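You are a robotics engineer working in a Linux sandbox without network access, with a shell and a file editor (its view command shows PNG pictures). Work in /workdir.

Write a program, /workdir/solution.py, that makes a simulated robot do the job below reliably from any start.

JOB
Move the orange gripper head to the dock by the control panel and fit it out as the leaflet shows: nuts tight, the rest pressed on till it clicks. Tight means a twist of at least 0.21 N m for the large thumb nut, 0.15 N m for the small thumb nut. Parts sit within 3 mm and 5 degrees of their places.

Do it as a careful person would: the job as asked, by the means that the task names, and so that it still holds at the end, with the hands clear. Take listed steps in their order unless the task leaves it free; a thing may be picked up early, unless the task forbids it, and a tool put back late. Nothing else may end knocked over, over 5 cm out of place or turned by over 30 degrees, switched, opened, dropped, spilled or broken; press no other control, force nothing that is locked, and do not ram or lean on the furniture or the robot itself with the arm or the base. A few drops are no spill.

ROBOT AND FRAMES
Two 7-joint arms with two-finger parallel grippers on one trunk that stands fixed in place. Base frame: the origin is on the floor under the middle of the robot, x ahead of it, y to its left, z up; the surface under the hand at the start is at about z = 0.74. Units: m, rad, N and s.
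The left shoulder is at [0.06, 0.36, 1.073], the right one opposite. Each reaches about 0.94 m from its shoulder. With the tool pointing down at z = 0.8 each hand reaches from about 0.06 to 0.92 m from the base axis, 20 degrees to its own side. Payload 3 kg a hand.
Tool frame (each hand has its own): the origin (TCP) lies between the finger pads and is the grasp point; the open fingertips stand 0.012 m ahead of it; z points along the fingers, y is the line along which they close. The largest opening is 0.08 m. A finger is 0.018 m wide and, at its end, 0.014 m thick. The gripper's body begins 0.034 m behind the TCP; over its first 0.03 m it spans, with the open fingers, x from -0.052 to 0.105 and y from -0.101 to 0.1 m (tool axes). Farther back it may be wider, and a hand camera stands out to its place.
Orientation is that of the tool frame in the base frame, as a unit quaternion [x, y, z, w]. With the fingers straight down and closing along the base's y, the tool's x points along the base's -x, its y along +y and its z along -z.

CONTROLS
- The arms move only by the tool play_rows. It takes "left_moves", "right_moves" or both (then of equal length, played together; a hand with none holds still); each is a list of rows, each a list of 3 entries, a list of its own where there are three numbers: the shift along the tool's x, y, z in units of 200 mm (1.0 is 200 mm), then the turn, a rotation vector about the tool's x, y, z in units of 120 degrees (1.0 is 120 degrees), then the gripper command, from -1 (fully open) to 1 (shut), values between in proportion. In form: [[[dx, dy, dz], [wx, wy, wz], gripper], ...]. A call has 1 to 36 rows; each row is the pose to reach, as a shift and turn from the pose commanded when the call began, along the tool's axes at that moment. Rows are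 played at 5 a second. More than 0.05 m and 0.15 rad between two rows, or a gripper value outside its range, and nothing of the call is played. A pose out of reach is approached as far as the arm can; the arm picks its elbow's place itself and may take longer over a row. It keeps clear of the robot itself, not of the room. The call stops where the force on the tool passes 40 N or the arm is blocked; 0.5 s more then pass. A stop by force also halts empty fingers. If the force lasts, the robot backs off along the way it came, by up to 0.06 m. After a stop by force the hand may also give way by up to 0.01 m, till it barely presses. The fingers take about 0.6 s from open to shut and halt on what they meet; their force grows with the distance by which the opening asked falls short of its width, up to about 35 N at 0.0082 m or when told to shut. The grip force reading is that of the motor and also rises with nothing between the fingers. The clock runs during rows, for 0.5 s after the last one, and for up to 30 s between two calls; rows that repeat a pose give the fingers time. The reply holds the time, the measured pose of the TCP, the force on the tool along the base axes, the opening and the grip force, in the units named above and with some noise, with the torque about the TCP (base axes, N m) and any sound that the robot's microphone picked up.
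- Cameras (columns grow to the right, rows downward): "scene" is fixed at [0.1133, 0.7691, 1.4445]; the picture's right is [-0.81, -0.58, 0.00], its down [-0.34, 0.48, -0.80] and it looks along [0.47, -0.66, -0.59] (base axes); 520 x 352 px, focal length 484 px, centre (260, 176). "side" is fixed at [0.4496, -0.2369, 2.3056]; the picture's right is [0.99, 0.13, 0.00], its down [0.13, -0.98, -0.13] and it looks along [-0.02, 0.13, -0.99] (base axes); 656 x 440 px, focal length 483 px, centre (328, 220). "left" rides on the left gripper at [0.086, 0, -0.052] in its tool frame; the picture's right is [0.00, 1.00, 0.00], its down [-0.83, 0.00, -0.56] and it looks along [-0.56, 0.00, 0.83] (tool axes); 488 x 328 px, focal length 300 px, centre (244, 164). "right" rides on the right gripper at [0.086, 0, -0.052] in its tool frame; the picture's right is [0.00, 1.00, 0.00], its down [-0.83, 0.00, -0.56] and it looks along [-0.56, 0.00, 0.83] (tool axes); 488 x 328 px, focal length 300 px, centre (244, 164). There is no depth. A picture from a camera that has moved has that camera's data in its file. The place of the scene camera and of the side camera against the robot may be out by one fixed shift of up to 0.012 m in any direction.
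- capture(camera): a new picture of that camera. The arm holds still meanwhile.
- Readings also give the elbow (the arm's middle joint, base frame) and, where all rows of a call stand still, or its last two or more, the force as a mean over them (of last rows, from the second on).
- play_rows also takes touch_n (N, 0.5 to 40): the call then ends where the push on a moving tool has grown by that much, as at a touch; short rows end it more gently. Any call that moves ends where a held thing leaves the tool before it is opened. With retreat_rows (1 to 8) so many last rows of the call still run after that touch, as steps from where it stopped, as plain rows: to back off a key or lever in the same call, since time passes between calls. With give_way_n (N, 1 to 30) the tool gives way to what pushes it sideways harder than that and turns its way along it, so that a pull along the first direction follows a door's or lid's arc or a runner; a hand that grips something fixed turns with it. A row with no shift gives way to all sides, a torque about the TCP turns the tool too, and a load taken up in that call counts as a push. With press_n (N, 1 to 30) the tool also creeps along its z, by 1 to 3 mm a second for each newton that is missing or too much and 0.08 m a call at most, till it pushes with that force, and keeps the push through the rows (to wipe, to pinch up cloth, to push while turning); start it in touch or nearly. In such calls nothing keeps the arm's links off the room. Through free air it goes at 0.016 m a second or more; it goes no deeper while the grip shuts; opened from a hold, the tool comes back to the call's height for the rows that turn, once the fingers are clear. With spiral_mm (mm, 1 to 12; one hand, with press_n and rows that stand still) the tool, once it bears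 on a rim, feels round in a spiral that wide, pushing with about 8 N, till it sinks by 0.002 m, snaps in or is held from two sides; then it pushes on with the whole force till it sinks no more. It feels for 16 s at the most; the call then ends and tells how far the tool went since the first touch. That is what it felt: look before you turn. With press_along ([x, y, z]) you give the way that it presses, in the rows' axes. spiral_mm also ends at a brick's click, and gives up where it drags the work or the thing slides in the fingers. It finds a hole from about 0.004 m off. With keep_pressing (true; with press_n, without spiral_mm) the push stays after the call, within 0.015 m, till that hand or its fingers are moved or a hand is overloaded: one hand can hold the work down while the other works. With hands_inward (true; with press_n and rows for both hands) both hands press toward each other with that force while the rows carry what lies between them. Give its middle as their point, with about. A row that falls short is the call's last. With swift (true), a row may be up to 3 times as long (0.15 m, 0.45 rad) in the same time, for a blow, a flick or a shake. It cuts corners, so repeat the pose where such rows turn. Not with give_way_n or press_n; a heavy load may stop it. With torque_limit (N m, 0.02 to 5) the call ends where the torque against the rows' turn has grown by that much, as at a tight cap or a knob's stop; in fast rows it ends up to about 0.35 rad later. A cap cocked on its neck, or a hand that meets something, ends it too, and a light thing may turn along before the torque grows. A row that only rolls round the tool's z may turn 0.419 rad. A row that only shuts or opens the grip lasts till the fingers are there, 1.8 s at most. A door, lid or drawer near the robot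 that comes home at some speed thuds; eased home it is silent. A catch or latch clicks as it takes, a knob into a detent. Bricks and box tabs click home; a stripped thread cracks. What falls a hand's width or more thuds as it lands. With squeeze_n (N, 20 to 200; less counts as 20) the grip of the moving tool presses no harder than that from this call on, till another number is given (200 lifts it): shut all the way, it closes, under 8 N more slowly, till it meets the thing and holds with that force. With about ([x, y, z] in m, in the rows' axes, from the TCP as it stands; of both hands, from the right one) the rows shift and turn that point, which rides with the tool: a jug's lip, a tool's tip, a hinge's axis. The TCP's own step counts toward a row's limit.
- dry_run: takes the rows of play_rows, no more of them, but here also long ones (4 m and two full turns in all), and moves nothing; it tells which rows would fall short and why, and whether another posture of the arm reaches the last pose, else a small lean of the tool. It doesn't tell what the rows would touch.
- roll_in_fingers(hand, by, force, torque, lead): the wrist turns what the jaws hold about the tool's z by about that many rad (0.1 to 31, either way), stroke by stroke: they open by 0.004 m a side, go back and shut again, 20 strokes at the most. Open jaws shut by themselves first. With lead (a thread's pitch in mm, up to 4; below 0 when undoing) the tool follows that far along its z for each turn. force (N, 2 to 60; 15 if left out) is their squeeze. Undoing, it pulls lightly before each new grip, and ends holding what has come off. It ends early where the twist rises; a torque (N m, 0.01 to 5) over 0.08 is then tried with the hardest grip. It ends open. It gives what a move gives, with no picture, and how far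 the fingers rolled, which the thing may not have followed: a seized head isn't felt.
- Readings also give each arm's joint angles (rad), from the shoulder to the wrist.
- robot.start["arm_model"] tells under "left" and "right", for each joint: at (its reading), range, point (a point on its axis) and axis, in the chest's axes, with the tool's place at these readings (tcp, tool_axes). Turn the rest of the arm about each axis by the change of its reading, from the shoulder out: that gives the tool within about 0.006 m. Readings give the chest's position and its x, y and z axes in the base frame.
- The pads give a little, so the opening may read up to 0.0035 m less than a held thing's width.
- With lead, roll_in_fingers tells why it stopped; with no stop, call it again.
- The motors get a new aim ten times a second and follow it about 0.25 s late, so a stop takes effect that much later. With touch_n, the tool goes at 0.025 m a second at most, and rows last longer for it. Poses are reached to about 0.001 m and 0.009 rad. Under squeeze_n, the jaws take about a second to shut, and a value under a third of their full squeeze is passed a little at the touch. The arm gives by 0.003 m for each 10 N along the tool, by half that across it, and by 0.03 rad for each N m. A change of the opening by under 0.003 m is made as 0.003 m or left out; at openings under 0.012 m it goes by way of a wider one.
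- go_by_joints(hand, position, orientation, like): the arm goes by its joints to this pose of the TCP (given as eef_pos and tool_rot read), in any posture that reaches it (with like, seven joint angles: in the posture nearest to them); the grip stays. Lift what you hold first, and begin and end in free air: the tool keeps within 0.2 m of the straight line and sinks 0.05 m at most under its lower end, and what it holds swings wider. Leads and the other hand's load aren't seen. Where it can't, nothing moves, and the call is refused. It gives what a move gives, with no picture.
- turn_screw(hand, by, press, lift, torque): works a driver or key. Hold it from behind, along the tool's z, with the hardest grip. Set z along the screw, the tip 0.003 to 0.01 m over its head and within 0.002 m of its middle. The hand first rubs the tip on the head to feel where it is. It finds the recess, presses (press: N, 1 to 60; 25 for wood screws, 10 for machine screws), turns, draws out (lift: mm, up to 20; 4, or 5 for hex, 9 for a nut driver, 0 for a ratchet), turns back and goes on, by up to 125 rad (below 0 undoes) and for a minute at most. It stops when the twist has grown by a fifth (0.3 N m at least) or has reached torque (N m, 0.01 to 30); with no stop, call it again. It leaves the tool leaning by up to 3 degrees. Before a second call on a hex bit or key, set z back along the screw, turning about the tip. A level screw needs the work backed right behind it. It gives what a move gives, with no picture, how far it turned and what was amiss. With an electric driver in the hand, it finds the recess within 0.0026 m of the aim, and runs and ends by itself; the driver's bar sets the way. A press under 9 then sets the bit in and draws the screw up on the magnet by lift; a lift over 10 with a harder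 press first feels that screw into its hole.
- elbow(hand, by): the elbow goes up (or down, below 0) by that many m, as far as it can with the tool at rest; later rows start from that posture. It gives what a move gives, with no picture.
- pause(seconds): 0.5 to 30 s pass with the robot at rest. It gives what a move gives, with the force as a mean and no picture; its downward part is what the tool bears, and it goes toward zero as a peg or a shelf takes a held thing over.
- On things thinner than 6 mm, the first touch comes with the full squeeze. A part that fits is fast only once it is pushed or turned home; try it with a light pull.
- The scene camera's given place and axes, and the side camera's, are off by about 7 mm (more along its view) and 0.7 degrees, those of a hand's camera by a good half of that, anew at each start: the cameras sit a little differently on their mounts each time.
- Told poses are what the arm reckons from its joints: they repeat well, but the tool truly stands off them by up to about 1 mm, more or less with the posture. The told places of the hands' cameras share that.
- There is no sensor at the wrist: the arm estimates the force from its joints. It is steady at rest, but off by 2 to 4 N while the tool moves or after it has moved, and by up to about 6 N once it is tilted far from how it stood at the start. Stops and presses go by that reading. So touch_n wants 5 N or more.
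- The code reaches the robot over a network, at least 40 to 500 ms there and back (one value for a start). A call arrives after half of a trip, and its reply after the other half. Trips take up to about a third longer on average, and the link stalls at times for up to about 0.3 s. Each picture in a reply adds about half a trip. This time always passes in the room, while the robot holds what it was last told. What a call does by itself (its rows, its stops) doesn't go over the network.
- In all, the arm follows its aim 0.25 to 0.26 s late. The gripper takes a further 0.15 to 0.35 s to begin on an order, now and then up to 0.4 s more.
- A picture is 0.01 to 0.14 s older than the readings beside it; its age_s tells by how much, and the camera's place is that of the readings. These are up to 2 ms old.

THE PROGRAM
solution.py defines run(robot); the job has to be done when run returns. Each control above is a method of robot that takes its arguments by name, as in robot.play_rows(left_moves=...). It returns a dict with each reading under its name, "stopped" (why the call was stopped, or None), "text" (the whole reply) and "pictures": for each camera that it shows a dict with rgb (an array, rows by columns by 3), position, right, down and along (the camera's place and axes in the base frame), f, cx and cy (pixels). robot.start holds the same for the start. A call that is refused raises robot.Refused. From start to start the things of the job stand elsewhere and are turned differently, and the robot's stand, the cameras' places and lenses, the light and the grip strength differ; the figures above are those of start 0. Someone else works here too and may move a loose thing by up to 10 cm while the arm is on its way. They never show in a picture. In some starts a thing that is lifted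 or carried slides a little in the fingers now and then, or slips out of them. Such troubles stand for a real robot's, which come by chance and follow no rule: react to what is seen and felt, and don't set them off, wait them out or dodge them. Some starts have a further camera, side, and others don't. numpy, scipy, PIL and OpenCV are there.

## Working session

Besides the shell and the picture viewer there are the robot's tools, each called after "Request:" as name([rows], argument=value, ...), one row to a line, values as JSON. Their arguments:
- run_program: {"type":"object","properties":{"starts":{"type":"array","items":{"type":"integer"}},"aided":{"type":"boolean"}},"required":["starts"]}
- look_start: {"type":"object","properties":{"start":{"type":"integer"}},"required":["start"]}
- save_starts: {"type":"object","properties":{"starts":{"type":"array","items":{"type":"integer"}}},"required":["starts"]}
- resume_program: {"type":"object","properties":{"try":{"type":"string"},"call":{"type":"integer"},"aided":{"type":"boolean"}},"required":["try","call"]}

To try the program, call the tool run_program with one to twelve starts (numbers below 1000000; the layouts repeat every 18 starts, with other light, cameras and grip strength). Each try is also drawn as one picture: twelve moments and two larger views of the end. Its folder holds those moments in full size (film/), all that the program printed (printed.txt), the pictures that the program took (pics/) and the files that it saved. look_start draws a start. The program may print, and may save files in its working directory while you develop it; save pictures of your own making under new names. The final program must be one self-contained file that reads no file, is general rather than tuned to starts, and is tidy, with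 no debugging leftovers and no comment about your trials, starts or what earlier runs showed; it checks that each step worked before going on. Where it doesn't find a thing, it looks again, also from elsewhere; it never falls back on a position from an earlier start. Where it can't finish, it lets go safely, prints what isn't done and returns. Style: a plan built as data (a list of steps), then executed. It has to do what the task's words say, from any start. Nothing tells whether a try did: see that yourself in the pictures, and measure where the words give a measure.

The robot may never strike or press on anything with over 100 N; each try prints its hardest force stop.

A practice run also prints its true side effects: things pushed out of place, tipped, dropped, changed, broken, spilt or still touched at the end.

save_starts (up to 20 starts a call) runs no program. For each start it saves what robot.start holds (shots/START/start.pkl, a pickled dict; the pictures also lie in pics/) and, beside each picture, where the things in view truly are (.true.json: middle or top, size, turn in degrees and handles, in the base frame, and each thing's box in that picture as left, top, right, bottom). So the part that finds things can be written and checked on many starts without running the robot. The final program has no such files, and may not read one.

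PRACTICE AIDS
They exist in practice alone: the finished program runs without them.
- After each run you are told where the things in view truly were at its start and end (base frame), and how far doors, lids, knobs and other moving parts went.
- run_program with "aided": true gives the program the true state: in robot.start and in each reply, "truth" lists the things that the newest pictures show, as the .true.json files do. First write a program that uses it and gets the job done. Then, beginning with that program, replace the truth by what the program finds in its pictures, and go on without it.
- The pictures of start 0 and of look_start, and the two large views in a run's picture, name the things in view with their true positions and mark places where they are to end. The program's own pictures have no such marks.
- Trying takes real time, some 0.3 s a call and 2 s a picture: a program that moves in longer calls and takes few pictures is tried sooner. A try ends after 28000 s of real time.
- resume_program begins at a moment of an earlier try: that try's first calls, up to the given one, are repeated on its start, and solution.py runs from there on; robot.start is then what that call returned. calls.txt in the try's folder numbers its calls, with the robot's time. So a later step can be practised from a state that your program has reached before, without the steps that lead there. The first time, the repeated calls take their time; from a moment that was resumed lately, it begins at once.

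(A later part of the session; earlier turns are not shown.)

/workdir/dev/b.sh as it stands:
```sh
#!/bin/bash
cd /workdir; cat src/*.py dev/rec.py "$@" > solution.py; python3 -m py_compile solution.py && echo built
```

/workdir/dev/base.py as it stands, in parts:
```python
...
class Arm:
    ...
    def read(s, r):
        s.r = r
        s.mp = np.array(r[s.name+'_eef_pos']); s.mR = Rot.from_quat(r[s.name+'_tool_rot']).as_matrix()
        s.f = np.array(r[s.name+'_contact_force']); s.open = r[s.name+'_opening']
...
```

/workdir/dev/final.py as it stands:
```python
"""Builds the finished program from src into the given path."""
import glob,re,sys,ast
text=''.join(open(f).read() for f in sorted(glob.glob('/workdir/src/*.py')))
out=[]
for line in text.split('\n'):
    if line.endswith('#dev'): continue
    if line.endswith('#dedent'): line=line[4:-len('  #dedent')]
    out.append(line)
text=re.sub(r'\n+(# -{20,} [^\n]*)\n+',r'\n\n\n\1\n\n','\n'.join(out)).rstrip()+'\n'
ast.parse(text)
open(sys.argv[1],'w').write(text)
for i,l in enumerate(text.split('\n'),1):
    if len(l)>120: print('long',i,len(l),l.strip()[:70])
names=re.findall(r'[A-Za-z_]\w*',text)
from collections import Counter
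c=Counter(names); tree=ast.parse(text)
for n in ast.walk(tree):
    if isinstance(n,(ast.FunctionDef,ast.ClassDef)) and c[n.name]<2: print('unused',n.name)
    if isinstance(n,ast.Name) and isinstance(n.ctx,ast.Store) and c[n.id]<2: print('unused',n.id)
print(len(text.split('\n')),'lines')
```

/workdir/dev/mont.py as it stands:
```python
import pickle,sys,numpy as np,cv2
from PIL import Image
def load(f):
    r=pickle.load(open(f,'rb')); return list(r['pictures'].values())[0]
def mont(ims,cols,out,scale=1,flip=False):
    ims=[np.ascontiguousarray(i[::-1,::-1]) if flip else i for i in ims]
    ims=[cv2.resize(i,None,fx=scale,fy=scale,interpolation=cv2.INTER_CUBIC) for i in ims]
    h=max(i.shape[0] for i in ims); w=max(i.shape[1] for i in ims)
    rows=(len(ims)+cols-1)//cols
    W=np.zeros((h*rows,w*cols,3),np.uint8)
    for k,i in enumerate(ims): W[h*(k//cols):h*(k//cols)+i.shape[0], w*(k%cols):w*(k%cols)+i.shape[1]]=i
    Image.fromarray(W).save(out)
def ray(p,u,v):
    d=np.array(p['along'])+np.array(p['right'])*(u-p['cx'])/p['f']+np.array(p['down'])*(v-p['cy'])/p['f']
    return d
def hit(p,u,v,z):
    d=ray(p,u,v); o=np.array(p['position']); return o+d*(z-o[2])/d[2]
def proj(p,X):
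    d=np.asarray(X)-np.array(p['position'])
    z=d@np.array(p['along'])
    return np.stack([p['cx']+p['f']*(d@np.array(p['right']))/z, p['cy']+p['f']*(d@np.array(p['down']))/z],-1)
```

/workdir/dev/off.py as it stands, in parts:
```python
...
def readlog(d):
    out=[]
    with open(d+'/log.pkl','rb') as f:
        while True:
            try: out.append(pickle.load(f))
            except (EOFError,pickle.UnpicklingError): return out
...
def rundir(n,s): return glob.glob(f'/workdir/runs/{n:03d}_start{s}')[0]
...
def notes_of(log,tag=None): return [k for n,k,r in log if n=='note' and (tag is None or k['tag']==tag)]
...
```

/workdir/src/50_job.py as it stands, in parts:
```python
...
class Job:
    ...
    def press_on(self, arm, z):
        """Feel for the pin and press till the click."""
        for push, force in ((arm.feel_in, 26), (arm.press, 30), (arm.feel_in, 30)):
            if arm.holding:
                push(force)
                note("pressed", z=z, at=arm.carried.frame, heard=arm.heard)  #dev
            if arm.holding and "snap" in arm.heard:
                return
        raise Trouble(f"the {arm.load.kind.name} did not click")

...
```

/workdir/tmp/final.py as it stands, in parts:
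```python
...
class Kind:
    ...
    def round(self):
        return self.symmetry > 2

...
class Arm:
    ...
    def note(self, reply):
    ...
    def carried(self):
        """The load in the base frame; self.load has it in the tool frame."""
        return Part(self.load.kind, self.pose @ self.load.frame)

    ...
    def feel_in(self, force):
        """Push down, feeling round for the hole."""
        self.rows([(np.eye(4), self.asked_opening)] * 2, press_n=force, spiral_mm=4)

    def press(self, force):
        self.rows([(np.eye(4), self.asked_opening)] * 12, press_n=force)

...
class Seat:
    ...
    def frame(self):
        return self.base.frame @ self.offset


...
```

```bash
cd /workdir; python3 - <<'E'
def sub(p,a,b):
    s=open(p).read(); assert a in s,a; open(p,'w').write(s.replace(a,b))
sub('src/50_job.py','''        """Feel for the pin and press till the click."""
        for push, force in ((arm.feel_in, 26), (arm.press, 30), (arm.feel_in, 30)):
            if arm.holding:
                push(force)
                note("pressed", z=z, at=arm.carried.frame, heard=arm.heard)  #dev
            if arm.holding and "snap" in arm.heard:
                return
''','''        """Feel for the pin, press the load right home and check that it has clicked."""
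        for force in (26, 30):
            if arm.holding:
                arm.feel_in(force)
                note("pressed", z=z, at=arm.carried.frame, heard=arm.heard)  #dev
            if arm.holding:
                arm.press(30)
                note("pressed", z=z, at=arm.carried.frame, heard=arm.heard)  #dev
            if arm.holding and "snap" in arm.heard and arm.carried.frame[2, 3] < z + 0.002:
                return
''')
E
ls start0/pics shots/0/pics; python3 -c "
import json; d=json.load(open('shots/0/pics/000_scene.true.json')); print(d.keys()); print([ (k,v) for k,v in d.items() if k!='things']); print(d['things'][:2])"; ls tmp | grep -i leaf
```

```text
shots/0/pics:
000_left.json
000_left.png
000_left.true.json
000_right.json
000_right.png
000_right.true.json
000_scene.json
000_scene.png
000_scene.true.json
000_side.json
000_side.png
000_side.true.json

start0/pics:
000_left.json
000_left.png
000_right.json
000_right.png
000_scene.json
000_scene.png
000_side.json
000_side.png
dict_keys(['time_s', 'things'])
[('time_s', 0.0)]
[{'name': 'orange gripper head', 'centre': [0.412, 0.198, 0.795], 'size': [0.216, 0.168, 0.087], 'yaw': 31.0, 'tilt': 0, 'foot_top_z': [0.752, 0.839], 'box': [250, 232, 367, 304]}, {'name': 'gripper finger', 'centre': [0.629, -0.243, 0.754], 'size': [0.05, 0.078, 0.028], 'yaw': 71.0, 'tilt': 0, 'foot_top_z': [0.74, 0.768], 'box': [313, 123, 339, 144]}]
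```

View /workdir/start0/pics/000_scene.png

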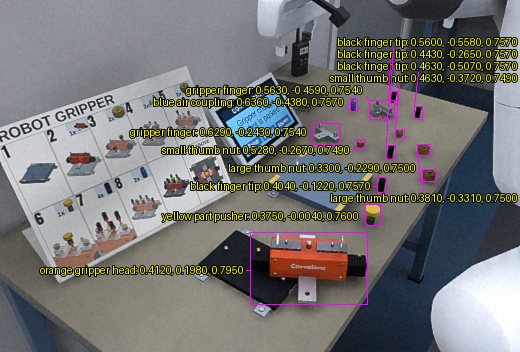

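```bash
cd /workdir; python3 dev/final.py tmp/final.py; bash dev/b.sh; grep -c "leant" runs/021_*/calls.txt; python3 - <<'E'
exec(open('/workdir/dev/off.py').read())
for st in (109,113,114,122,123,125,115,108):
    log=readlog(rundir(21,st)); out=[]
    for k in notes_of(log):
        if k['tag']=='twists': out.append(round(float(np.convolve(k['readings'],np.ones(4)/4,'valid').max()-np.mean(k['idle'][3:])),2))
        if k['tag']=='seated' and 'nut' in k['kind']: out.append('|')
    print(st,*out,'leant',sum('leant' in r.get('text','') for n,k,r in log if n=='play_rows'),'relays',[(k['kind'][-6:],round(float(k['cost']),1)) for k in notes_of(log,'relay')])
E
```

```text
1936 lines
built
runs/021_start108/calls.txt:0
runs/021_start109/calls.txt:0
runs/021_start113/calls.txt:0
runs/021_start114/calls.txt:0
runs/021_start115/calls.txt:0
runs/021_start122/calls.txt:0
runs/021_start123/calls.txt:0
runs/021_start125/calls.txt:0
109 0.31 0.47 | 0.33 0.46 | 0.05 0.11 0.31 0.29 | 0.15 0.26 0.26 | leant 0 relays []
113 0.62 0.68 | 0.35 0.41 | 0.2 0.31 | 0.38 0.18 | leant 0 relays []
114 0.46 0.5 | 0.55 0.32 | 0.32 0.12 0.24 | 0.21 0.37 | leant 0 relays [('finger', 0.1), ('r head', 4.3)]
122 0.35 0.41 | 0.35 0.42 | 0.08 0.16 0.1 0.18 | 0.22 0.31 | leant 0 relays [('mb nut', 0.0)]
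123 0.42 0.3 | 0.43 0.7 | 0.23 0.21 | 0.2 0.28 | leant 0 relays []
125 0.32 0.43 | 0.37 0.37 | 0.17 0.26 | 0.32 0.2 | leant 0 relays [('finger', 0.6)]
115 0.44 0.68 | 0.57 0.47 | 0.29 0.14 0.44 | 0.26 0.49 | leant 0 relays [('pusher', 0.1), ('er tip', 4.6), ('finger', 1.2), ('mb nut', 2.7), ('er tip', 0.0), ('upling', 3.2)]
108 0.52 0.38 | 0.54 0.42 | 0.29 0.26 | 0.27 0.32 | leant 0 relays [('finger', 1.7), ('upling', 22.4)]
```

Request:
run_program(starts=[206,207,208,209,210,211,212,214,218,219,220,223])

```text
start 206: the program ran to its end; ended at 1754 s after 817 calls; force stops 0; side effects: none; picture: runs/022_start206/film.png
truly, at the start (base frame, m): orange gripper head middle [0.587, 0.362, 0.795], turned 61.0 degrees; gripper finger middle [0.722, -0.352, 0.754], turned -124.0 degrees; gripper finger middle [0.753, -0.135, 0.754], turned -157.0 degrees; large thumb nut middle [0.489, -0.008, 0.75], turned -15.0 degrees; large thumb nut middle [0.489, -0.1, 0.75], turned 17.0 degrees; small thumb nut middle [0.559, -0.106, 0.749], turned -92.0 degrees; small thumb nut middle [0.483, -0.173, 0.749], turned 81.0 degrees; yellow part pusher middle [0.503, 0.188, 0.76], turned -52.0 degrees; black finger tip middle [0.736, -0.273, 0.757], turned -54.0 degrees; black finger tip middle [0.574, -0.2, 0.757], turned 164.0 degrees; black finger tip middle [0.681, -0.091, 0.757], turned 51.0 degrees; black finger tip middle [0.505, -0.229, 0.757], turned -27.0 degrees; blue air coupling middle [0.441, -0.217, 0.757], turned 93.0 degrees; blue air coupling middle [0.642, -0.135, 0.757], turned -118.0 degrees
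truly, at the end (base frame, m): orange gripper head middle [0.631, 0.04, 0.803], turned 90.0 degrees; gripper finger middle [0.63, -0.004, 0.835], turned -90.0 degrees; gripper finger middle [0.631, 0.084, 0.835], turned 90.0 degrees; large thumb nut middle [0.698, 0.04, 0.778], turned 153.0 degrees; large thumb nut middle [0.562, 0.04, 0.778], turned 78.0 degrees; small thumb nut middle [0.63, -0.018, 0.844], turned -120.0 degrees; small thumb nut middle [0.631, 0.098, 0.844], turned 64.0 degrees; yellow part pusher middle [0.631, 0.04, 0.835], turned -53.0 degrees; black finger tip middle [0.601, 0.067, 0.852], turned 36.0 degrees; black finger tip middle [0.661, 0.067, 0.852], turned -67.0 degrees; black finger tip middle [0.6, 0.013, 0.852], turned -10.0 degrees; black finger tip middle [0.66, 0.013, 0.852], turned 62.0 degrees; blue air coupling middle [0.631, 0.133, 0.807], turned 104.0 degrees; blue air coupling middle [0.63, -0.053, 0.807], turned -87.0 degrees
351 t=763 trouble the gripper finger is not between the fingers
615 t=1341 trouble the hand was stopped on its way
817 t=1754 end

start 207: the program ran to its end; ended at 1748 s after 809 calls; force stops 0; side effects: none; picture: runs/022_start207/film.png
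truly, at the start (base frame, m): orange gripper head middle [0.437, 0.403, 0.791], turned 143.0 degrees; gripper finger middle [0.577, -0.179, 0.754], turned 177.0 degrees; gripper finger middle [0.431, -0.294, 0.754], turned 103.0 degrees; large thumb nut middle [0.316, -0.041, 0.75], turned 123.0 degrees; large thumb nut middle [0.329, -0.205, 0.75], turned -53.0 degrees; small thumb nut middle [0.374, -0.101, 0.749], turned -83.0 degrees; small thumb nut middle [0.457, -0.217, 0.749], turned 102.0 degrees; yellow part pusher middle [0.399, -0.187, 0.76], turned 136.0 degrees; black finger tip middle [0.615, -0.487, 0.757], turned -155.0 degrees; black finger tip middle [0.592, -0.437, 0.757], turned 154.0 degrees; black finger tip middle [0.276, -0.291, 0.757], turned 171.0 degrees; black finger tip middle [0.43, -0.401, 0.757], turned 46.0 degrees; blue air coupling middle [0.558, -0.3, 0.757], turned 161.0 degrees; blue air coupling middle [0.469, -0.163, 0.757], turned -58.0 degrees; notebook middle [0.8, -0.35, 0.746], turned -82.0 degrees
truly, at the end (base frame, m): orange gripper head middle [0.481, -0.01, 0.803], turned 90.0 degrees; gripper finger middle [0.481, -0.054, 0.835], turned -90.0 degrees; gripper finger middle [0.481, 0.033, 0.835], turned 90.0 degrees; large thumb nut middle [0.412, -0.01, 0.778], turned -161.0 degrees; large thumb nut middle [0.548, -0.01, 0.778], turned -131.0 degrees; small thumb nut middle [0.481, -0.068, 0.844], turned -56.0 degrees; small thumb nut middle [0.481, 0.048, 0.844], turned 3.0 degrees; yellow part pusher middle [0.481, -0.01, 0.835], turned 149.0 degrees; black finger tip middle [0.451, -0.037, 0.852], turned -146.0 degrees; black finger tip middle [0.451, 0.016, 0.852], turned -157.0 degrees; black finger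 tip middle [0.511, -0.037, 0.852], turned -115.0 degrees; black finger tip middle [0.511, 0.016, 0.852], turned 59.0 degrees; blue air coupling middle [0.481, -0.103, 0.807], turned -159.0 degrees; blue air coupling middle [0.481, 0.083, 0.807], turned -13.0 degrees
652 t=1356 trouble the hand was stopped on its way
809 t=1748 end

start 208: the program ran to its end; ended at 1599 s after 729 calls; force stops 0; side effects: none; picture: runs/022_start208/film.png
truly, at the start (base frame, m): orange gripper head middle [0.482, 0.273, 0.795], turned 41.0 degrees; gripper finger middle [0.377, -0.187, 0.754], turned -158.0 degrees; gripper finger middle [0.497, -0.439, 0.754], turned 69.0 degrees; large thumb nut middle [0.459, -0.226, 0.75], turned 122.0 degrees; large thumb nut middle [0.36, -0.277, 0.75], turned -174.0 degrees; small thumb nut middle [0.516, -0.231, 0.749], turned -27.0 degrees; small thumb nut middle [0.51, -0.296, 0.749], turned 84.0 degrees; yellow part pusher middle [0.477, 0.105, 0.76], turned 33.0 degrees; black finger tip middle [0.665, -0.052, 0.757], turned -94.0 degrees; black finger tip middle [0.647, -0.332, 0.757], turned 164.0 degrees; black finger tip middle [0.382, -0.326, 0.757], turned 118.0 degrees; black finger tip middle [0.638, -0.39, 0.757], turned 92.0 degrees; blue air coupling middle [0.399, -0.386, 0.757], turned 37.0 degrees; blue air coupling middle [0.587, -0.369, 0.757], turned -79.0 degrees; leaflet middle [0.77, 0.347, 0.873], turned -86.0 degrees
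truly, at the end (base frame, m): orange gripper head middle [0.529, -0.01, 0.803], turned 90.0 degrees; gripper finger middle [0.53, -0.054, 0.835], turned -90.0 degrees; gripper finger middle [0.529, 0.034, 0.835], turned 91.0 degrees; large thumb nut middle [0.598, -0.01, 0.778], turned -133.0 degrees; large thumb nut middle [0.462, -0.01, 0.778], turned -104.0 degrees; small thumb nut middle [0.529, 0.048, 0.844], turned -28.0 degrees; small thumb nut middle [0.53, -0.068, 0.844], turned 81.0 degrees; yellow part pusher middle [0.529, -0.01, 0.835], turned -11.0 degrees; black finger tip middle [0.56, -0.037, 0.852], turned 57.0 degrees; black finger tip middle [0.559, 0.018, 0.852], turned 167.0 degrees; black finger tip middle [0.499, 0.017, 0.852], turned 162.0 degrees; black finger tip middle [0.5, -0.037, 0.852], turned 152.0 degrees; blue air coupling middle [0.529, 0.083, 0.807], turned 78.0 degrees; blue air coupling middle [0.53, -0.103, 0.807], turned -35.0 degrees
729 t=1599 end

start 209: the program ran to its end; ended at 1464 s after 705 calls; force stops 0; side effects: none; picture: runs/022_start209/film.png
truly, at the start (base frame, m): orange gripper head middle [0.615, 0.481, 0.793], turned -13.0 degrees; gripper finger middle [0.602, -0.057, 0.754], turned -55.0 degrees; gripper finger middle [0.433, 0.033, 0.754], turned 9.0 degrees; large thumb nut middle [0.495, -0.032, 0.75], turned -5.0 degrees; large thumb nut middle [0.481, -0.098, 0.75], turned -163.0 degrees; small thumb nut middle [0.53, -0.08, 0.749], turned -90.0 degrees; small thumb nut middle [0.495, -0.198, 0.749], turned -133.0 degrees; yellow part pusher middle [0.47, 0.18, 0.76], turned -32.0 degrees; black finger tip middle [0.351, 0.084, 0.757], turned -109.0 degrees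; black finger tip middle [0.714, -0.244, 0.757], turned 138.0 degrees; black finger tip middle [0.384, -0.04, 0.757], turned -90.0 degrees; black finger tip middle [0.595, -0.339, 0.757], turned 118.0 degrees; blue air coupling middle [0.605, -0.157, 0.757], turned 158.0 degrees; blue air coupling middle [0.554, -0.255, 0.757], turned -84.0 degrees; leaflet middle [0.865, 0.448, 0.873], turned -90.0 degrees
truly, at the end (base frame, m): orange gripper head middle [0.58, 0.089, 0.803], turned -90.0 degrees; gripper finger middle [0.581, 0.134, 0.835], turned 91.0 degrees; gripper finger middle [0.58, 0.046, 0.835], turned -90.0 degrees; large thumb nut middle [0.648, 0.09, 0.778], turned 88.0 degrees; large thumb nut middle [0.512, 0.09, 0.778], turned -92.0 degrees; small thumb nut middle [0.58, 0.147, 0.844], turned -136.0 degrees; small thumb nut middle [0.58, 0.031, 0.844], turned -131.0 degrees; yellow part pusher middle [0.58, 0.089, 0.835], turned -93.0 degrees; black finger tip middle [0.611, 0.063, 0.852], turned -62.0 degrees; black finger tip middle [0.611, 0.117, 0.852], turned 169.0 degrees; black finger tip middle [0.55, 0.063, 0.852], turned -104.0 degrees; black finger tip middle [0.551, 0.116, 0.852], turned 79.0 degrees; blue air coupling middle [0.58, 0.182, 0.807], turned 161.0 degrees; blue air coupling middle [0.581, -0.003, 0.807], turned -48.0 degrees
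611 t=1285 trouble the hand was stopped on its way
705 t=1464 end

start 210: the program ran to its end; ended at 1921 s after 904 calls; force stops 0; side effects: none; picture: runs/022_start210/film.png
truly, at the start (base frame, m): orange gripper head middle [0.574, 0.343, 0.793], turned -115.0 degrees; gripper finger middle [0.586, -0.207, 0.754], turned 80.0 degrees; gripper finger middle [0.724, -0.514, 0.754], turned -129.0 degrees; large thumb nut middle [0.414, -0.041, 0.75], turned -110.0 degrees; large thumb nut middle [0.586, -0.287, 0.75], turned 48.0 degrees; small thumb nut middle [0.475, -0.204, 0.749], turned -143.0 degrees; small thumb nut middle [0.409, -0.21, 0.749], turned -30.0 degrees; yellow part pusher middle [0.545, 0.085, 0.76], turned 16.0 degrees; black finger tip middle [0.659, -0.319, 0.757], turned 174.0 degrees; black finger tip middle [0.627, -0.419, 0.757], turned -27.0 degrees; black finger tip middle [0.73, -0.355, 0.757], turned -65.0 degrees; black finger tip middle [0.399, -0.461, 0.757], turned 129.0 degrees; blue air coupling middle [0.76, -0.292, 0.757], turned 177.0 degrees; blue air coupling middle [0.542, -0.439, 0.757], turned 21.0 degrees
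truly, at the end (base frame, m): orange gripper head middle [0.58, -0.059, 0.803], turned -90.0 degrees; gripper finger middle [0.58, -0.015, 0.835], turned 89.0 degrees; gripper finger middle [0.58, -0.103, 0.835], turned -90.0 degrees; large thumb nut middle [0.648, -0.06, 0.778], turned -28.0 degrees; large thumb nut middle [0.512, -0.06, 0.778], turned -58.0 degrees; small thumb nut middle [0.581, -0.001, 0.844], turned 90.0 degrees; small thumb nut middle [0.58, -0.117, 0.844], turned 28.0 degrees; yellow part pusher middle [0.58, -0.059, 0.835], turned 1.0 degrees; black finger tip middle [0.551, -0.086, 0.852], turned 173.0 degrees; black finger tip middle [0.55, -0.032, 0.852], turned -73.0 degrees; black finger tip middle [0.61, -0.032, 0.852], turned -9.0 degrees; black finger tip middle [0.611, -0.086, 0.852], turned -126.0 degrees; blue air coupling middle [0.58, -0.152, 0.807], turned -16.0 degrees; blue air coupling middle [0.581, 0.034, 0.807], turned 74.0 degrees
60 t=113 trouble the hand was stopped on its way
220 t=487 trouble the large thumb nut is not between the fingers
432 t=962 trouble the hand was stopped on its way
593 t=1285 trouble the hand was stopped on its way
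837 t=1792 trouble the hand was stopped on its way
904 t=1921 end

start 211: the program ran to its end; ended at 1633 s after 762 calls; force stops 0; side effects: none; picture: runs/022_start211/film.png
truly, at the start (base frame, m): orange gripper head middle [0.649, 0.198, 0.794], turned -94.0 degrees; gripper finger middle [0.685, -0.481, 0.754], turned 8.0 degrees; gripper finger middle [0.648, -0.367, 0.754], turned 161.0 degrees; large thumb nut middle [0.418, -0.255, 0.75], turned 139.0 degrees; large thumb nut middle [0.45, -0.341, 0.75], turned -64.0 degrees; small thumb nut middle [0.554, -0.134, 0.749], turned -37.0 degrees; small thumb nut middle [0.46, -0.2, 0.749], turned -97.0 degrees; yellow part pusher middle [0.415, -0.034, 0.76], turned 169.0 degrees; black finger tip middle [0.635, -0.184, 0.757], turned -112.0 degrees; black finger tip middle [0.537, -0.503, 0.757], turned -69.0 degrees; black finger tip middle [0.585, -0.248, 0.757], turned -101.0 degrees; black finger tip middle [0.415, -0.429, 0.757], turned -51.0 degrees; blue air coupling middle [0.611, -0.136, 0.757], turned 170.0 degrees; blue air coupling middle [0.524, -0.389, 0.757], turned 141.0 degrees
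truly, at the end (base frame, m): orange gripper head middle [0.581, -0.01, 0.803], turned -90.0 degrees; gripper finger middle [0.581, 0.035, 0.835], turned 91.0 degrees; gripper finger middle [0.581, -0.054, 0.835], turned -90.0 degrees; large thumb nut middle [0.512, -0.01, 0.778], turned 48.0 degrees; large thumb nut middle [0.648, -0.01, 0.778], turned 49.0 degrees; small thumb nut middle [0.581, 0.048, 0.844], turned -117.0 degrees; small thumb nut middle [0.581, -0.068, 0.844], turned -109.0 degrees; yellow part pusher middle [0.581, -0.01, 0.835], turned 169.0 degrees; black finger tip middle [0.611, -0.037, 0.852], turned -98.0 degrees; black finger tip middle [0.611, 0.018, 0.852], turned -56.0 degrees; black finger tip middle [0.551, 0.017, 0.852], turned -29.0 degrees; black finger tip middle [0.551, -0.037, 0.852], turned 10.0 degrees; blue air coupling middle [0.58, 0.083, 0.807], turned 167.0 degrees; blue air coupling middle [0.581, -0.103, 0.807], turned -172.0 degrees
381 t=854 trouble the small thumb nut does not sit in the fingers as it should
762 t=1633 end

start 212: the program ran to its end; ended at 1572 s after 729 calls; force stops 0; side effects: none; picture: runs/022_start212/film.png
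truly, at the start (base frame, m): orange gripper head middle [0.505, 0.419, 0.795], turned 104.0 degrees; gripper finger middle [0.612, -0.147, 0.754], turned -21.0 degrees; gripper finger middle [0.538, -0.449, 0.754], turned 125.0 degrees; large thumb nut middle [0.399, -0.079, 0.75], turned 70.0 degrees; large thumb nut middle [0.502, -0.274, 0.75], turned -155.0 degrees; small thumb nut middle [0.582, -0.072, 0.749], turned -66.0 degrees; small thumb nut middle [0.494, -0.218, 0.749], turned 101.0 degrees; yellow part pusher middle [0.584, 0.175, 0.76], turned 144.0 degrees; black finger tip middle [0.709, -0.122, 0.757], turned -77.0 degrees; black finger tip middle [0.716, -0.183, 0.757], turned 16.0 degrees; black finger tip middle [0.605, -0.298, 0.757], turned 72.0 degrees; black finger tip middle [0.772, -0.435, 0.757], turned 63.0 degrees; blue air coupling middle [0.466, -0.101, 0.757], turned 63.0 degrees; blue air coupling middle [0.546, -0.2, 0.757], turned -27.0 degrees; leaflet middle [0.831, 0.347, 0.873], turned -87.0 degrees; notebook middle [0.9, -0.3, 0.746], turned -82.0 degrees
truly, at the end (base frame, m): orange gripper head middle [0.581, 0.04, 0.803], turned 90.0 degrees; gripper finger middle [0.581, 0.084, 0.835], turned 90.0 degrees; gripper finger middle [0.581, -0.004, 0.835], turned -90.0 degrees; large thumb nut middle [0.512, 0.04, 0.778], turned 117.0 degrees; large thumb nut middle [0.648, 0.04, 0.778], turned -61.0 degrees; small thumb nut middle [0.581, -0.018, 0.844], turned -79.0 degrees; small thumb nut middle [0.58, 0.098, 0.844], turned 104.0 degrees; yellow part pusher middle [0.581, 0.04, 0.835], turned 145.0 degrees; black finger tip middle [0.551, 0.013, 0.852], turned -77.0 degrees; black finger tip middle [0.551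, 0.067, 0.852], turned 77.0 degrees; black finger tip middle [0.611, 0.067, 0.852], turned 73.0 degrees; blue air coupling middle [0.58, 0.133, 0.807], turned 97.0 degrees; blue air coupling middle [0.581, -0.053, 0.807], turned 11.0 degrees
729 t=1572 end

start 214: the program ran to its end; ended at 1602 s after 726 calls; force stops 0; side effects: none; picture: runs/022_start214/film.png
truly, at the start (base frame, m): orange gripper head middle [0.757, 0.476, 0.794], turned -85.0 degrees; gripper finger middle [0.716, -0.011, 0.754], turned -140.0 degrees; gripper finger middle [0.721, -0.197, 0.754], turned 86.0 degrees; large thumb nut middle [0.54, -0.075, 0.75], turned -118.0 degrees; large thumb nut middle [0.61, -0.188, 0.75], turned -9.0 degrees; small thumb nut middle [0.52, 0.065, 0.749], turned -68.0 degrees; small thumb nut middle [0.663, -0.118, 0.749], turned -10.0 degrees; yellow part pusher middle [0.798, 0.101, 0.76], turned 57.0 degrees; black finger tip middle [0.59, -0.263, 0.757], turned 154.0 degrees; black finger tip middle [0.532, -0.198, 0.757], turned -176.0 degrees; black finger tip middle [0.536, -0.291, 0.757], turned -167.0 degrees; black finger tip middle [0.623, -0.071, 0.757], turned 146.0 degrees; blue air coupling middle [0.591, -0.016, 0.757], turned 30.0 degrees; blue air coupling middle [0.517, -0.158, 0.757], turned 140.0 degrees
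truly, at the end (base frame, m): orange gripper head middle [0.68, 0.139, 0.803], turned -90.0 degrees; gripper finger middle [0.68, 0.095, 0.835], turned -90.0 degrees; gripper finger middle [0.679, 0.183, 0.835], turned 91.0 degrees; large thumb nut middle [0.612, 0.14, 0.778], turned -57.0 degrees; large thumb nut middle [0.748, 0.14, 0.778], turned -131.0 degrees; small thumb nut middle [0.68, 0.081, 0.844], turned -84.0 degrees; small thumb nut middle [0.68, 0.197, 0.844], turned 5.0 degrees; yellow part pusher middle [0.68, 0.139, 0.835], turned 118.0 degrees; black finger tip middle [0.65, 0.112, 0.852], turned 174.0 degrees; black finger tip middle [0.71, 0.166, 0.852], turned -85.0 degrees; black finger tip middle [0.65, 0.165, 0.852], turned -106.0 degrees; black finger tip middle [0.71, 0.112, 0.852], turned 175.0 degrees; blue air coupling middle [0.68, 0.046, 0.807], turned 45.0 degrees; blue air coupling middle [0.68, 0.232, 0.807], turned 136.0 degrees
726 t=1602 end

start 218: the program ran to its end; ended at 1926 s after 836 calls; force stops 0; side effects: none; picture: runs/022_start218/film.png
truly, at the start (base frame, m): orange gripper head middle [0.515, 0.368, 0.793], turned 29.0 degrees; gripper finger middle [0.757, -0.305, 0.754], turned -2.0 degrees; gripper finger middle [0.61, -0.344, 0.754], turned 143.0 degrees; large thumb nut middle [0.436, -0.068, 0.75], turned -62.0 degrees; large thumb nut middle [0.591, -0.228, 0.75], turned -109.0 degrees; small thumb nut middle [0.737, 0.014, 0.749], turned 36.0 degrees; small thumb nut middle [0.583, -0.031, 0.749], turned -42.0 degrees; yellow part pusher middle [0.463, 0.188, 0.76], turned 72.0 degrees; black finger tip middle [0.764, -0.07, 0.757], turned -33.0 degrees; black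 finger tip middle [0.628, -0.075, 0.757], turned 129.0 degrees; black finger tip middle [0.806, -0.176, 0.757], turned 21.0 degrees; black finger tip middle [0.665, -0.083, 0.757], turned -177.0 degrees; blue air coupling middle [0.521, -0.304, 0.757], turned 105.0 degrees; blue air coupling middle [0.621, -0.132, 0.757], turned 72.0 degrees
truly, at the end (base frame, m): orange gripper head middle [0.63, 0.14, 0.803], turned 91.0 degrees; gripper finger middle [0.63, 0.184, 0.835], turned 90.0 degrees; gripper finger middle [0.631, 0.096, 0.835], turned -89.0 degrees; large thumb nut middle [0.562, 0.14, 0.778], turned -3.0 degrees; large thumb nut middle [0.698, 0.14, 0.778], turned 150.0 degrees; small thumb nut middle [0.63, 0.198, 0.844], turned -86.0 degrees; small thumb nut middle [0.631, 0.082, 0.844], turned 4.0 degrees; yellow part pusher middle [0.63, 0.14, 0.835], turned 161.0 degrees; black finger tip middle [0.661, 0.113, 0.852], turned -106.0 degrees; black finger tip middle [0.6, 0.167, 0.852], turned -157.0 degrees; black finger tip middle [0.66, 0.168, 0.852], turned 127.0 degrees; black finger tip middle [0.601, 0.112, 0.852], turned -102.0 degrees; blue air coupling middle [0.631, 0.047, 0.807], turned 151.0 degrees; blue air coupling middle [0.63, 0.233, 0.807], turned 74.0 degrees
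197 t=425 trouble the large thumb nut is not between the fingers
227 t=486 trouble the hand was stopped on its way
437 t=987 trouble the gripper finger could not be got at
836 t=1926 end

start 219: the program ran to its end; ended at 1514 s after 735 calls; force stops 0; side effects: none; picture: runs/022_start219/film.png
truly, at the start (base frame, m): orange gripper head middle [0.466, 0.522, 0.794], turned 63.0 degrees; gripper finger middle [0.594, -0.067, 0.754], turned -9.0 degrees; gripper finger middle [0.422, -0.07, 0.754], turned -73.0 degrees; large thumb nut middle [0.331, 0.004, 0.75], turned -1.0 degrees; large thumb nut middle [0.397, -0.163, 0.75], turned 119.0 degrees; small thumb nut middle [0.457, -0.005, 0.749], turned -100.0 degrees; small thumb nut middle [0.531, -0.137, 0.749], turned -160.0 degrees; yellow part pusher middle [0.412, 0.256, 0.76], turned 28.0 degrees; black finger tip middle [0.375, -0.265, 0.757], turned -125.0 degrees; black finger tip middle [0.327, -0.24, 0.757], turned 21.0 degrees; black finger tip middle [0.487, -0.328, 0.757], turned 104.0 degrees; black finger tip middle [0.537, -0.253, 0.757], turned -64.0 degrees; blue air coupling middle [0.621, -0.211, 0.757], turned 61.0 degrees; blue air coupling middle [0.628, 0.063, 0.757], turned 141.0 degrees; notebook middle [0.8, -0.2, 0.746], turned -82.0 degrees; two-way radio middle [0.85, -0.36, 0.832], turned -105.0 degrees
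truly, at the end (base frame, m): orange gripper head middle [0.48, 0.14, 0.803], turned -90.0 degrees; gripper finger middle [0.48, 0.183, 0.835], turned 90.0 degrees; gripper finger middle [0.48, 0.095, 0.835], turned -90.0 degrees; large thumb nut middle [0.548, 0.14, 0.778], turned 49.0 degrees; large thumb nut middle [0.412, 0.14, 0.778], turned -166.0 degrees; small thumb nut middle [0.48, 0.082, 0.844], turned -155.0 degrees; small thumb nut middle [0.48, 0.198, 0.844], turned -173.0 degrees; yellow part pusher middle [0.48, 0.14, 0.835], turned -49.0 degrees; black finger tip middle [0.51, 0.166, 0.852], turned -50.0 degrees; black finger tip middle [0.45, 0.166, 0.852], turned 80.0 degrees; black finger tip middle [0.45, 0.113, 0.852], turned 101.0 degrees; black finger tip middle [0.51, 0.112, 0.852], turned -123.0 degrees; blue air coupling middle [0.48, 0.047, 0.807], turned 75.0 degrees; blue air coupling middle [0.481, 0.233, 0.807], turned 46.0 degrees
651 t=1337 trouble the blue air coupling is not between the fingers
735 t=1514 end

start 220: the program ran to its end; ended at 1549 s after 729 calls; force stops 0; side effects: none; picture: runs/022_start220/film.png
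truly, at the start (base frame, m): orange gripper head middle [0.638, 0.252, 0.792], turned 7.0 degrees; gripper finger middle [0.588, -0.271, 0.754], turned 46.0 degrees; gripper finger middle [0.6, -0.424, 0.754], turned 132.0 degrees; large thumb nut middle [0.412, -0.156, 0.75], turned -63.0 degrees; large thumb nut middle [0.388, -0.219, 0.75], turned 33.0 degrees; small thumb nut middle [0.584, -0.083, 0.749], turned 134.0 degrees; small thumb nut middle [0.505, -0.159, 0.749], turned -89.0 degrees; yellow part pusher middle [0.701, 0.078, 0.76], turned -121.0 degrees; black finger tip middle [0.422, -0.362, 0.757], turned -106.0 degrees; black finger tip middle [0.663, -0.275, 0.757], turned 110.0 degrees; black finger tip middle [0.692, -0.375, 0.757], turned 27.0 degrees; black finger tip middle [0.42, 0.043, 0.757], turned 121.0 degrees; blue air coupling middle [0.465, -0.223, 0.757], turned -146.0 degrees; blue air coupling middle [0.68, -0.111, 0.757], turned -45.0 degrees; leaflet middle [0.882, 0.383, 0.873], turned -90.0 degrees
truly, at the end (base frame, m): orange gripper head middle [0.58, 0.04, 0.803], turned -90.0 degrees; gripper finger middle [0.581, 0.084, 0.835], turned 91.0 degrees; gripper finger middle [0.58, -0.005, 0.835], turned -91.0 degrees; large thumb nut middle [0.648, 0.04, 0.778], turned -162.0 degrees; large thumb nut middle [0.512, 0.04, 0.778], turned 107.0 degrees; small thumb nut middle [0.58, -0.018, 0.844], turned 91.0 degrees; small thumb nut middle [0.58, 0.098, 0.844], turned -130.0 degrees; black finger tip middle [0.611, 0.067, 0.852], turned -103.0 degrees; black finger tip middle [0.55, 0.013, 0.852], turned 95.0 degrees; black finger tip middle [0.551, 0.066, 0.852], turned 119.0 degrees; black finger tip middle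 [0.61, 0.012, 0.852], turned 122.0 degrees; blue air coupling middle [0.58, 0.133, 0.807], turned -135.0 degrees; blue air coupling middle [0.58, -0.053, 0.807], turned 30.0 degrees
729 t=1549 end

start 223: the program ran to its end; ended at 1580 s after 765 calls; force stops 0; side effects: none; picture: runs/022_start223/film.png
truly, at the start (base frame, m): orange gripper head middle [0.566, 0.351, 0.792], turned -136.0 degrees; gripper finger middle [0.791, -0.146, 0.754], turned 177.0 degrees; gripper finger middle [0.739, -0.243, 0.754], turned 4.0 degrees; large thumb nut middle [0.573, -0.066, 0.75], turned 135.0 degrees; large thumb nut middle [0.474, -0.11, 0.75], turned -97.0 degrees; small thumb nut middle [0.776, 0.005, 0.749], turned 47.0 degrees; small thumb nut middle [0.71, -0.047, 0.749], turned 109.0 degrees; yellow part pusher middle [0.643, 0.037, 0.76], turned 176.0 degrees; black finger tip middle [0.621, -0.077, 0.757], turned -53.0 degrees; black finger tip middle [0.729, -0.173, 0.757], turned 39.0 degrees; black finger tip middle [0.543, 0.077, 0.757], turned 20.0 degrees; black finger tip middle [0.828, 0.04, 0.757], turned 114.0 degrees; blue air coupling middle [0.856, -0.212, 0.757], turned 122.0 degrees; blue air coupling middle [0.727, -0.12, 0.757], turned -97.0 degrees
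truly, at the end (base frame, m): orange gripper head middle [0.68, 0.139, 0.803], turned -90.0 degrees; gripper finger middle [0.68, 0.184, 0.835], turned 90.0 degrees; gripper finger middle [0.68, 0.096, 0.835], turned -90.0 degrees; large thumb nut middle [0.748, 0.14, 0.778], turned -13.0 degrees; large thumb nut middle [0.612, 0.14, 0.778], turned -38.0 degrees; small thumb nut middle [0.679, 0.197, 0.844], turned 120.0 degrees; small thumb nut middle [0.68, 0.081, 0.844], turned 137.0 degrees; yellow part pusher middle [0.68, 0.139, 0.835], turned 161.0 degrees; black finger tip middle [0.71, 0.167, 0.852], turned -98.0 degrees; black finger tip middle [0.65, 0.113, 0.852], turned 55.0 degrees; black finger tip middle [0.71, 0.113, 0.852], turned -26.0 degrees; black finger tip middle [0.65, 0.167, 0.852], turned -53.0 degrees; blue air coupling middle [0.68, 0.232, 0.807], turned 151.0 degrees; blue air coupling middle [0.68, 0.047, 0.807], turned -70.0 degrees
765 t=1580 end
```

```bash
cd /workdir; ls runs | tail -15; wc -l src/*; cat dev/ctx.sh
```

```text
021_start122
021_start123
021_start125
022_start206
022_start207
022_start208
022_start209
022_start210
022_start211
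022_start212
022_start214
022_start218
022_start219
022_start220
022_start223
   93 src/00_head.py
  224 src/05_shapes.py
  193 src/10_arm.py
  231 src/20_vision.py
  125 src/30_find.py
   90 src/35_fallen.py
  171 src/40_bench.py
   58 src/45_plan.py
  258 src/47_choose.py
  522 src/50_job.py
 1965 total
#!/bin/bash
# ctx.sh RUN START FROM TO
awk -v a=$3 -v b=$4 '$1>=a && $1<=b' /workdir/runs/$(printf %03d $1)_start$2/notes.txt | sed 's/stopped in row/row/; s/the commanded pose.*|/|/; s/the force on the tool changed by as much as was asked/touch/' | cut -c1-${W:-230}
```

```bash
cd /workdir; for s in 212 220; do echo "== $s"; grep -n -i "seated\|done\|not done" runs/022_start$s/notes.txt | cut -c1-160 | tail -22; cat runs/022_start$s/printed.txt | tail -5; done
```

```text
== 212
19:83 t=166 seated: kind=orange gripper head was=[580.7 40.4 760.4 y90.1 t0.0] seen=[580.9 40.9 760.2 y90.3 t0.2] share=0.909
29:145 t=338 stroked: at=[513.5 39.5 786.3 y-21.8 t0.3] seated=[513.3 40.2 787.3 y0.2 t0.0]
35:207 t=448 seated: kind=large thumb nut was=[511.9 40.1 768.3 y90.3 t0.0] seen=[512.7 40.0 767.8 y90.3 t0.0] share=0.954
47:273 t=641 stroked: at=[646.4 41.0 790.4 y159.7 t0.3] seated=[646.4 39.9 787.4 y-179.4 t0.0]
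53:338 t=753 seated: kind=large thumb nut was=[649.0 40.4 768.4 y90.2 t0.0] seen=[647.7 40.1 768.4 y90.2 t0.0] share=0.971
61:354 t=784 seated: kind=gripper finger was=[580.1 -3.7 821.6 y-89.5 t0.1] seen=[580.5 -5.1 821.5 y-90.0 t0.2] share=0.974
74:404 t=888 seated: kind=gripper finger was=[580.2 83.8 821.0 y90.5 t0.0] seen=[580.5 83.5 821.0 y90.5 t0.1] share=0.947
86:435 t=992 stroked: at=[580.9 98.5 854.7 y17.5 t0.1] seated=[580.0 99.7 854.4 y89.7 t0.0]
91:491 t=1087 seated: kind=small thumb nut was=[580.5 98.9 835.4 y90.3 t0.0] seen=[580.1 97.3 835.2 y90.3 t0.0] share=0.694
101:523 t=1181 stroked: at=[581.4 -17.7 855.0 y17.0 t0.3] seated=[580.3 -16.7 854.7 y90.6 t0.0]
106:579 t=1274 seated: kind=small thumb nut was=[580.2 -16.9 835.7 y90.4 t0.1] seen=[580.2 -17.7 835.5 y90.4 t0.1] share=0.673
118:602 t=1316 seated: kind=yellow part pusher was=[580.5 40.7 815.3 y90.4 t0.1] seen=[580.6 39.8 814.9 y90.4 t0.1] share=0.785
130:626 t=1366 seated: kind=black finger tip was=[610.4 67.8 834.9 y90.5 t0.0] seen=[610.9 67.7 834.9 y90.5 t0.1] share=1.000
142:646 t=1400 seated: kind=black finger tip was=[550.7 67.1 834.9 y90.5 t0.0] seen=[550.7 67.0 834.8 y90.5 t0.1] share=1.000
154:668 t=1442 seated: kind=black finger tip was=[610.8 12.8 835.6 y-89.5 t0.0] seen=[610.8 12.8 835.4 y-89.5 t0.0] share=0.960
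166:686 t=1479 seated: kind=black finger tip was=[550.6 13.2 835.7 y-89.5 t0.0] seen=[550.9 13.8 835.5 y-89.5 t0.1] share=0.864
179:705 t=1522 seated: kind=blue air coupling was=[580.5 133.7 790.4 y90.2 t0.1] seen=[580.6 134.1 790.4 y90.2 t0.1] share=0.948
192:728 t=1567 seated: kind=blue air coupling was=[580.5 -52.2 790.6 y90.5 t0.0] seen=[580.5 -53.2 790.7 y90.5 t0.1] share=0.984
729 t=1572 end
== 220
17:85 t=157 seated: kind=orange gripper head was=[580.8 40.7 760.5 y90.1 t0.0] seen=[580.5 40.5 760.8 y90.0 t0.1] share=0.919
29:151 t=336 stroked: at=[514.9 39.7 791.5 y-20.4 t0.1] seated=[514.8 40.2 787.4 y0.3 t0.0]
34:222 t=465 seated: kind=large thumb nut was=[512.3 39.9 768.4 y90.1 t0.0] seen=[513.4 40.0 767.7 y90.1 t0.0] share=0.986
46:286 t=636 stroked: at=[647.4 41.2 790.4 y158.8 t0.4] seated=[647.1 41.0 787.6 y179.5 t0.0]
52:354 t=766 seated: kind=large thumb nut was=[648.7 40.1 768.6 y90.0 t0.0] seen=[648.1 41.0 768.0 y90.0 t0.0] share=0.942
62:371 t=814 seated: kind=gripper finger was=[580.0 83.3 821.2 y89.9 t0.1] seen=[580.3 83.6 821.2 y90.8 t0.1] share=0.891
70:386 t=840 seated: kind=gripper finger was=[579.9 -4.6 821.6 y-90.1 t0.1] seen=[579.7 -5.6 821.6 y-90.9 t0.2] share=0.973
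82:417 t=943 stroked: at=[581.2 98.4 855.2 y18.2 t0.3] seated=[579.7 99.8 854.5 y90.2 t0.0]
90:497 t=1086 seated: kind=small thumb nut was=[580.5 98.5 835.5 y90.0 t0.0] seen=[580.1 98.3 835.2 y90.0 t0.0] share=0.528
100:525 t=1174 stroked: at=[580.5 -18.0 854.3 y3.2 t0.5] seated=[580.5 -17.0 854.6 y74.6 t0.0]
105:581 t=1263 seated: kind=small thumb nut was=[579.8 -18.3 835.6 y90.1 t0.1] seen=[579.9 -17.7 835.5 y90.1 t0.1] share=0.481
117:601 t=1302 seated: kind=yellow part pusher was=[580.5 40.6 815.4 y90.0 t0.0] seen=[580.6 40.0 815.5 y90.0 t0.1] share=0.750
129:623 t=1344 seated: kind=black finger tip was=[610.6 67.5 835.2 y90.9 t0.0] seen=[611.3 68.2 834.6 y90.9 t0.1] share=1.000
141:646 t=1380 seated: kind=black finger tip was=[551.3 66.1 835.2 y91.0 t0.0] seen=[550.7 66.8 834.6 y91.0 t0.1] share=1.000
153:668 t=1420 seated: kind=black finger tip was=[610.3 12.1 835.3 y-90.3 t0.0] seen=[611.2 11.5 835.6 y-90.3 t0.2] share=1.000
165:686 t=1454 seated: kind=black finger tip was=[549.4 11.6 835.5 y-90.1 t0.0] seen=[550.1 13.2 835.2 y-90.1 t0.0] share=0.943
177:710 t=1510 seated: kind=blue air coupling was=[580.6 133.5 790.7 y90.0 t0.0] seen=[580.5 133.5 790.8 y90.0 t0.2] share=0.871
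189:728 t=1544 seated: kind=blue air coupling was=[580.6 -52.5 790.5 y90.0 t0.0] seen=[580.2 -53.7 790.7 y90.0 t0.2] share=0.925
729 t=1549 end
```

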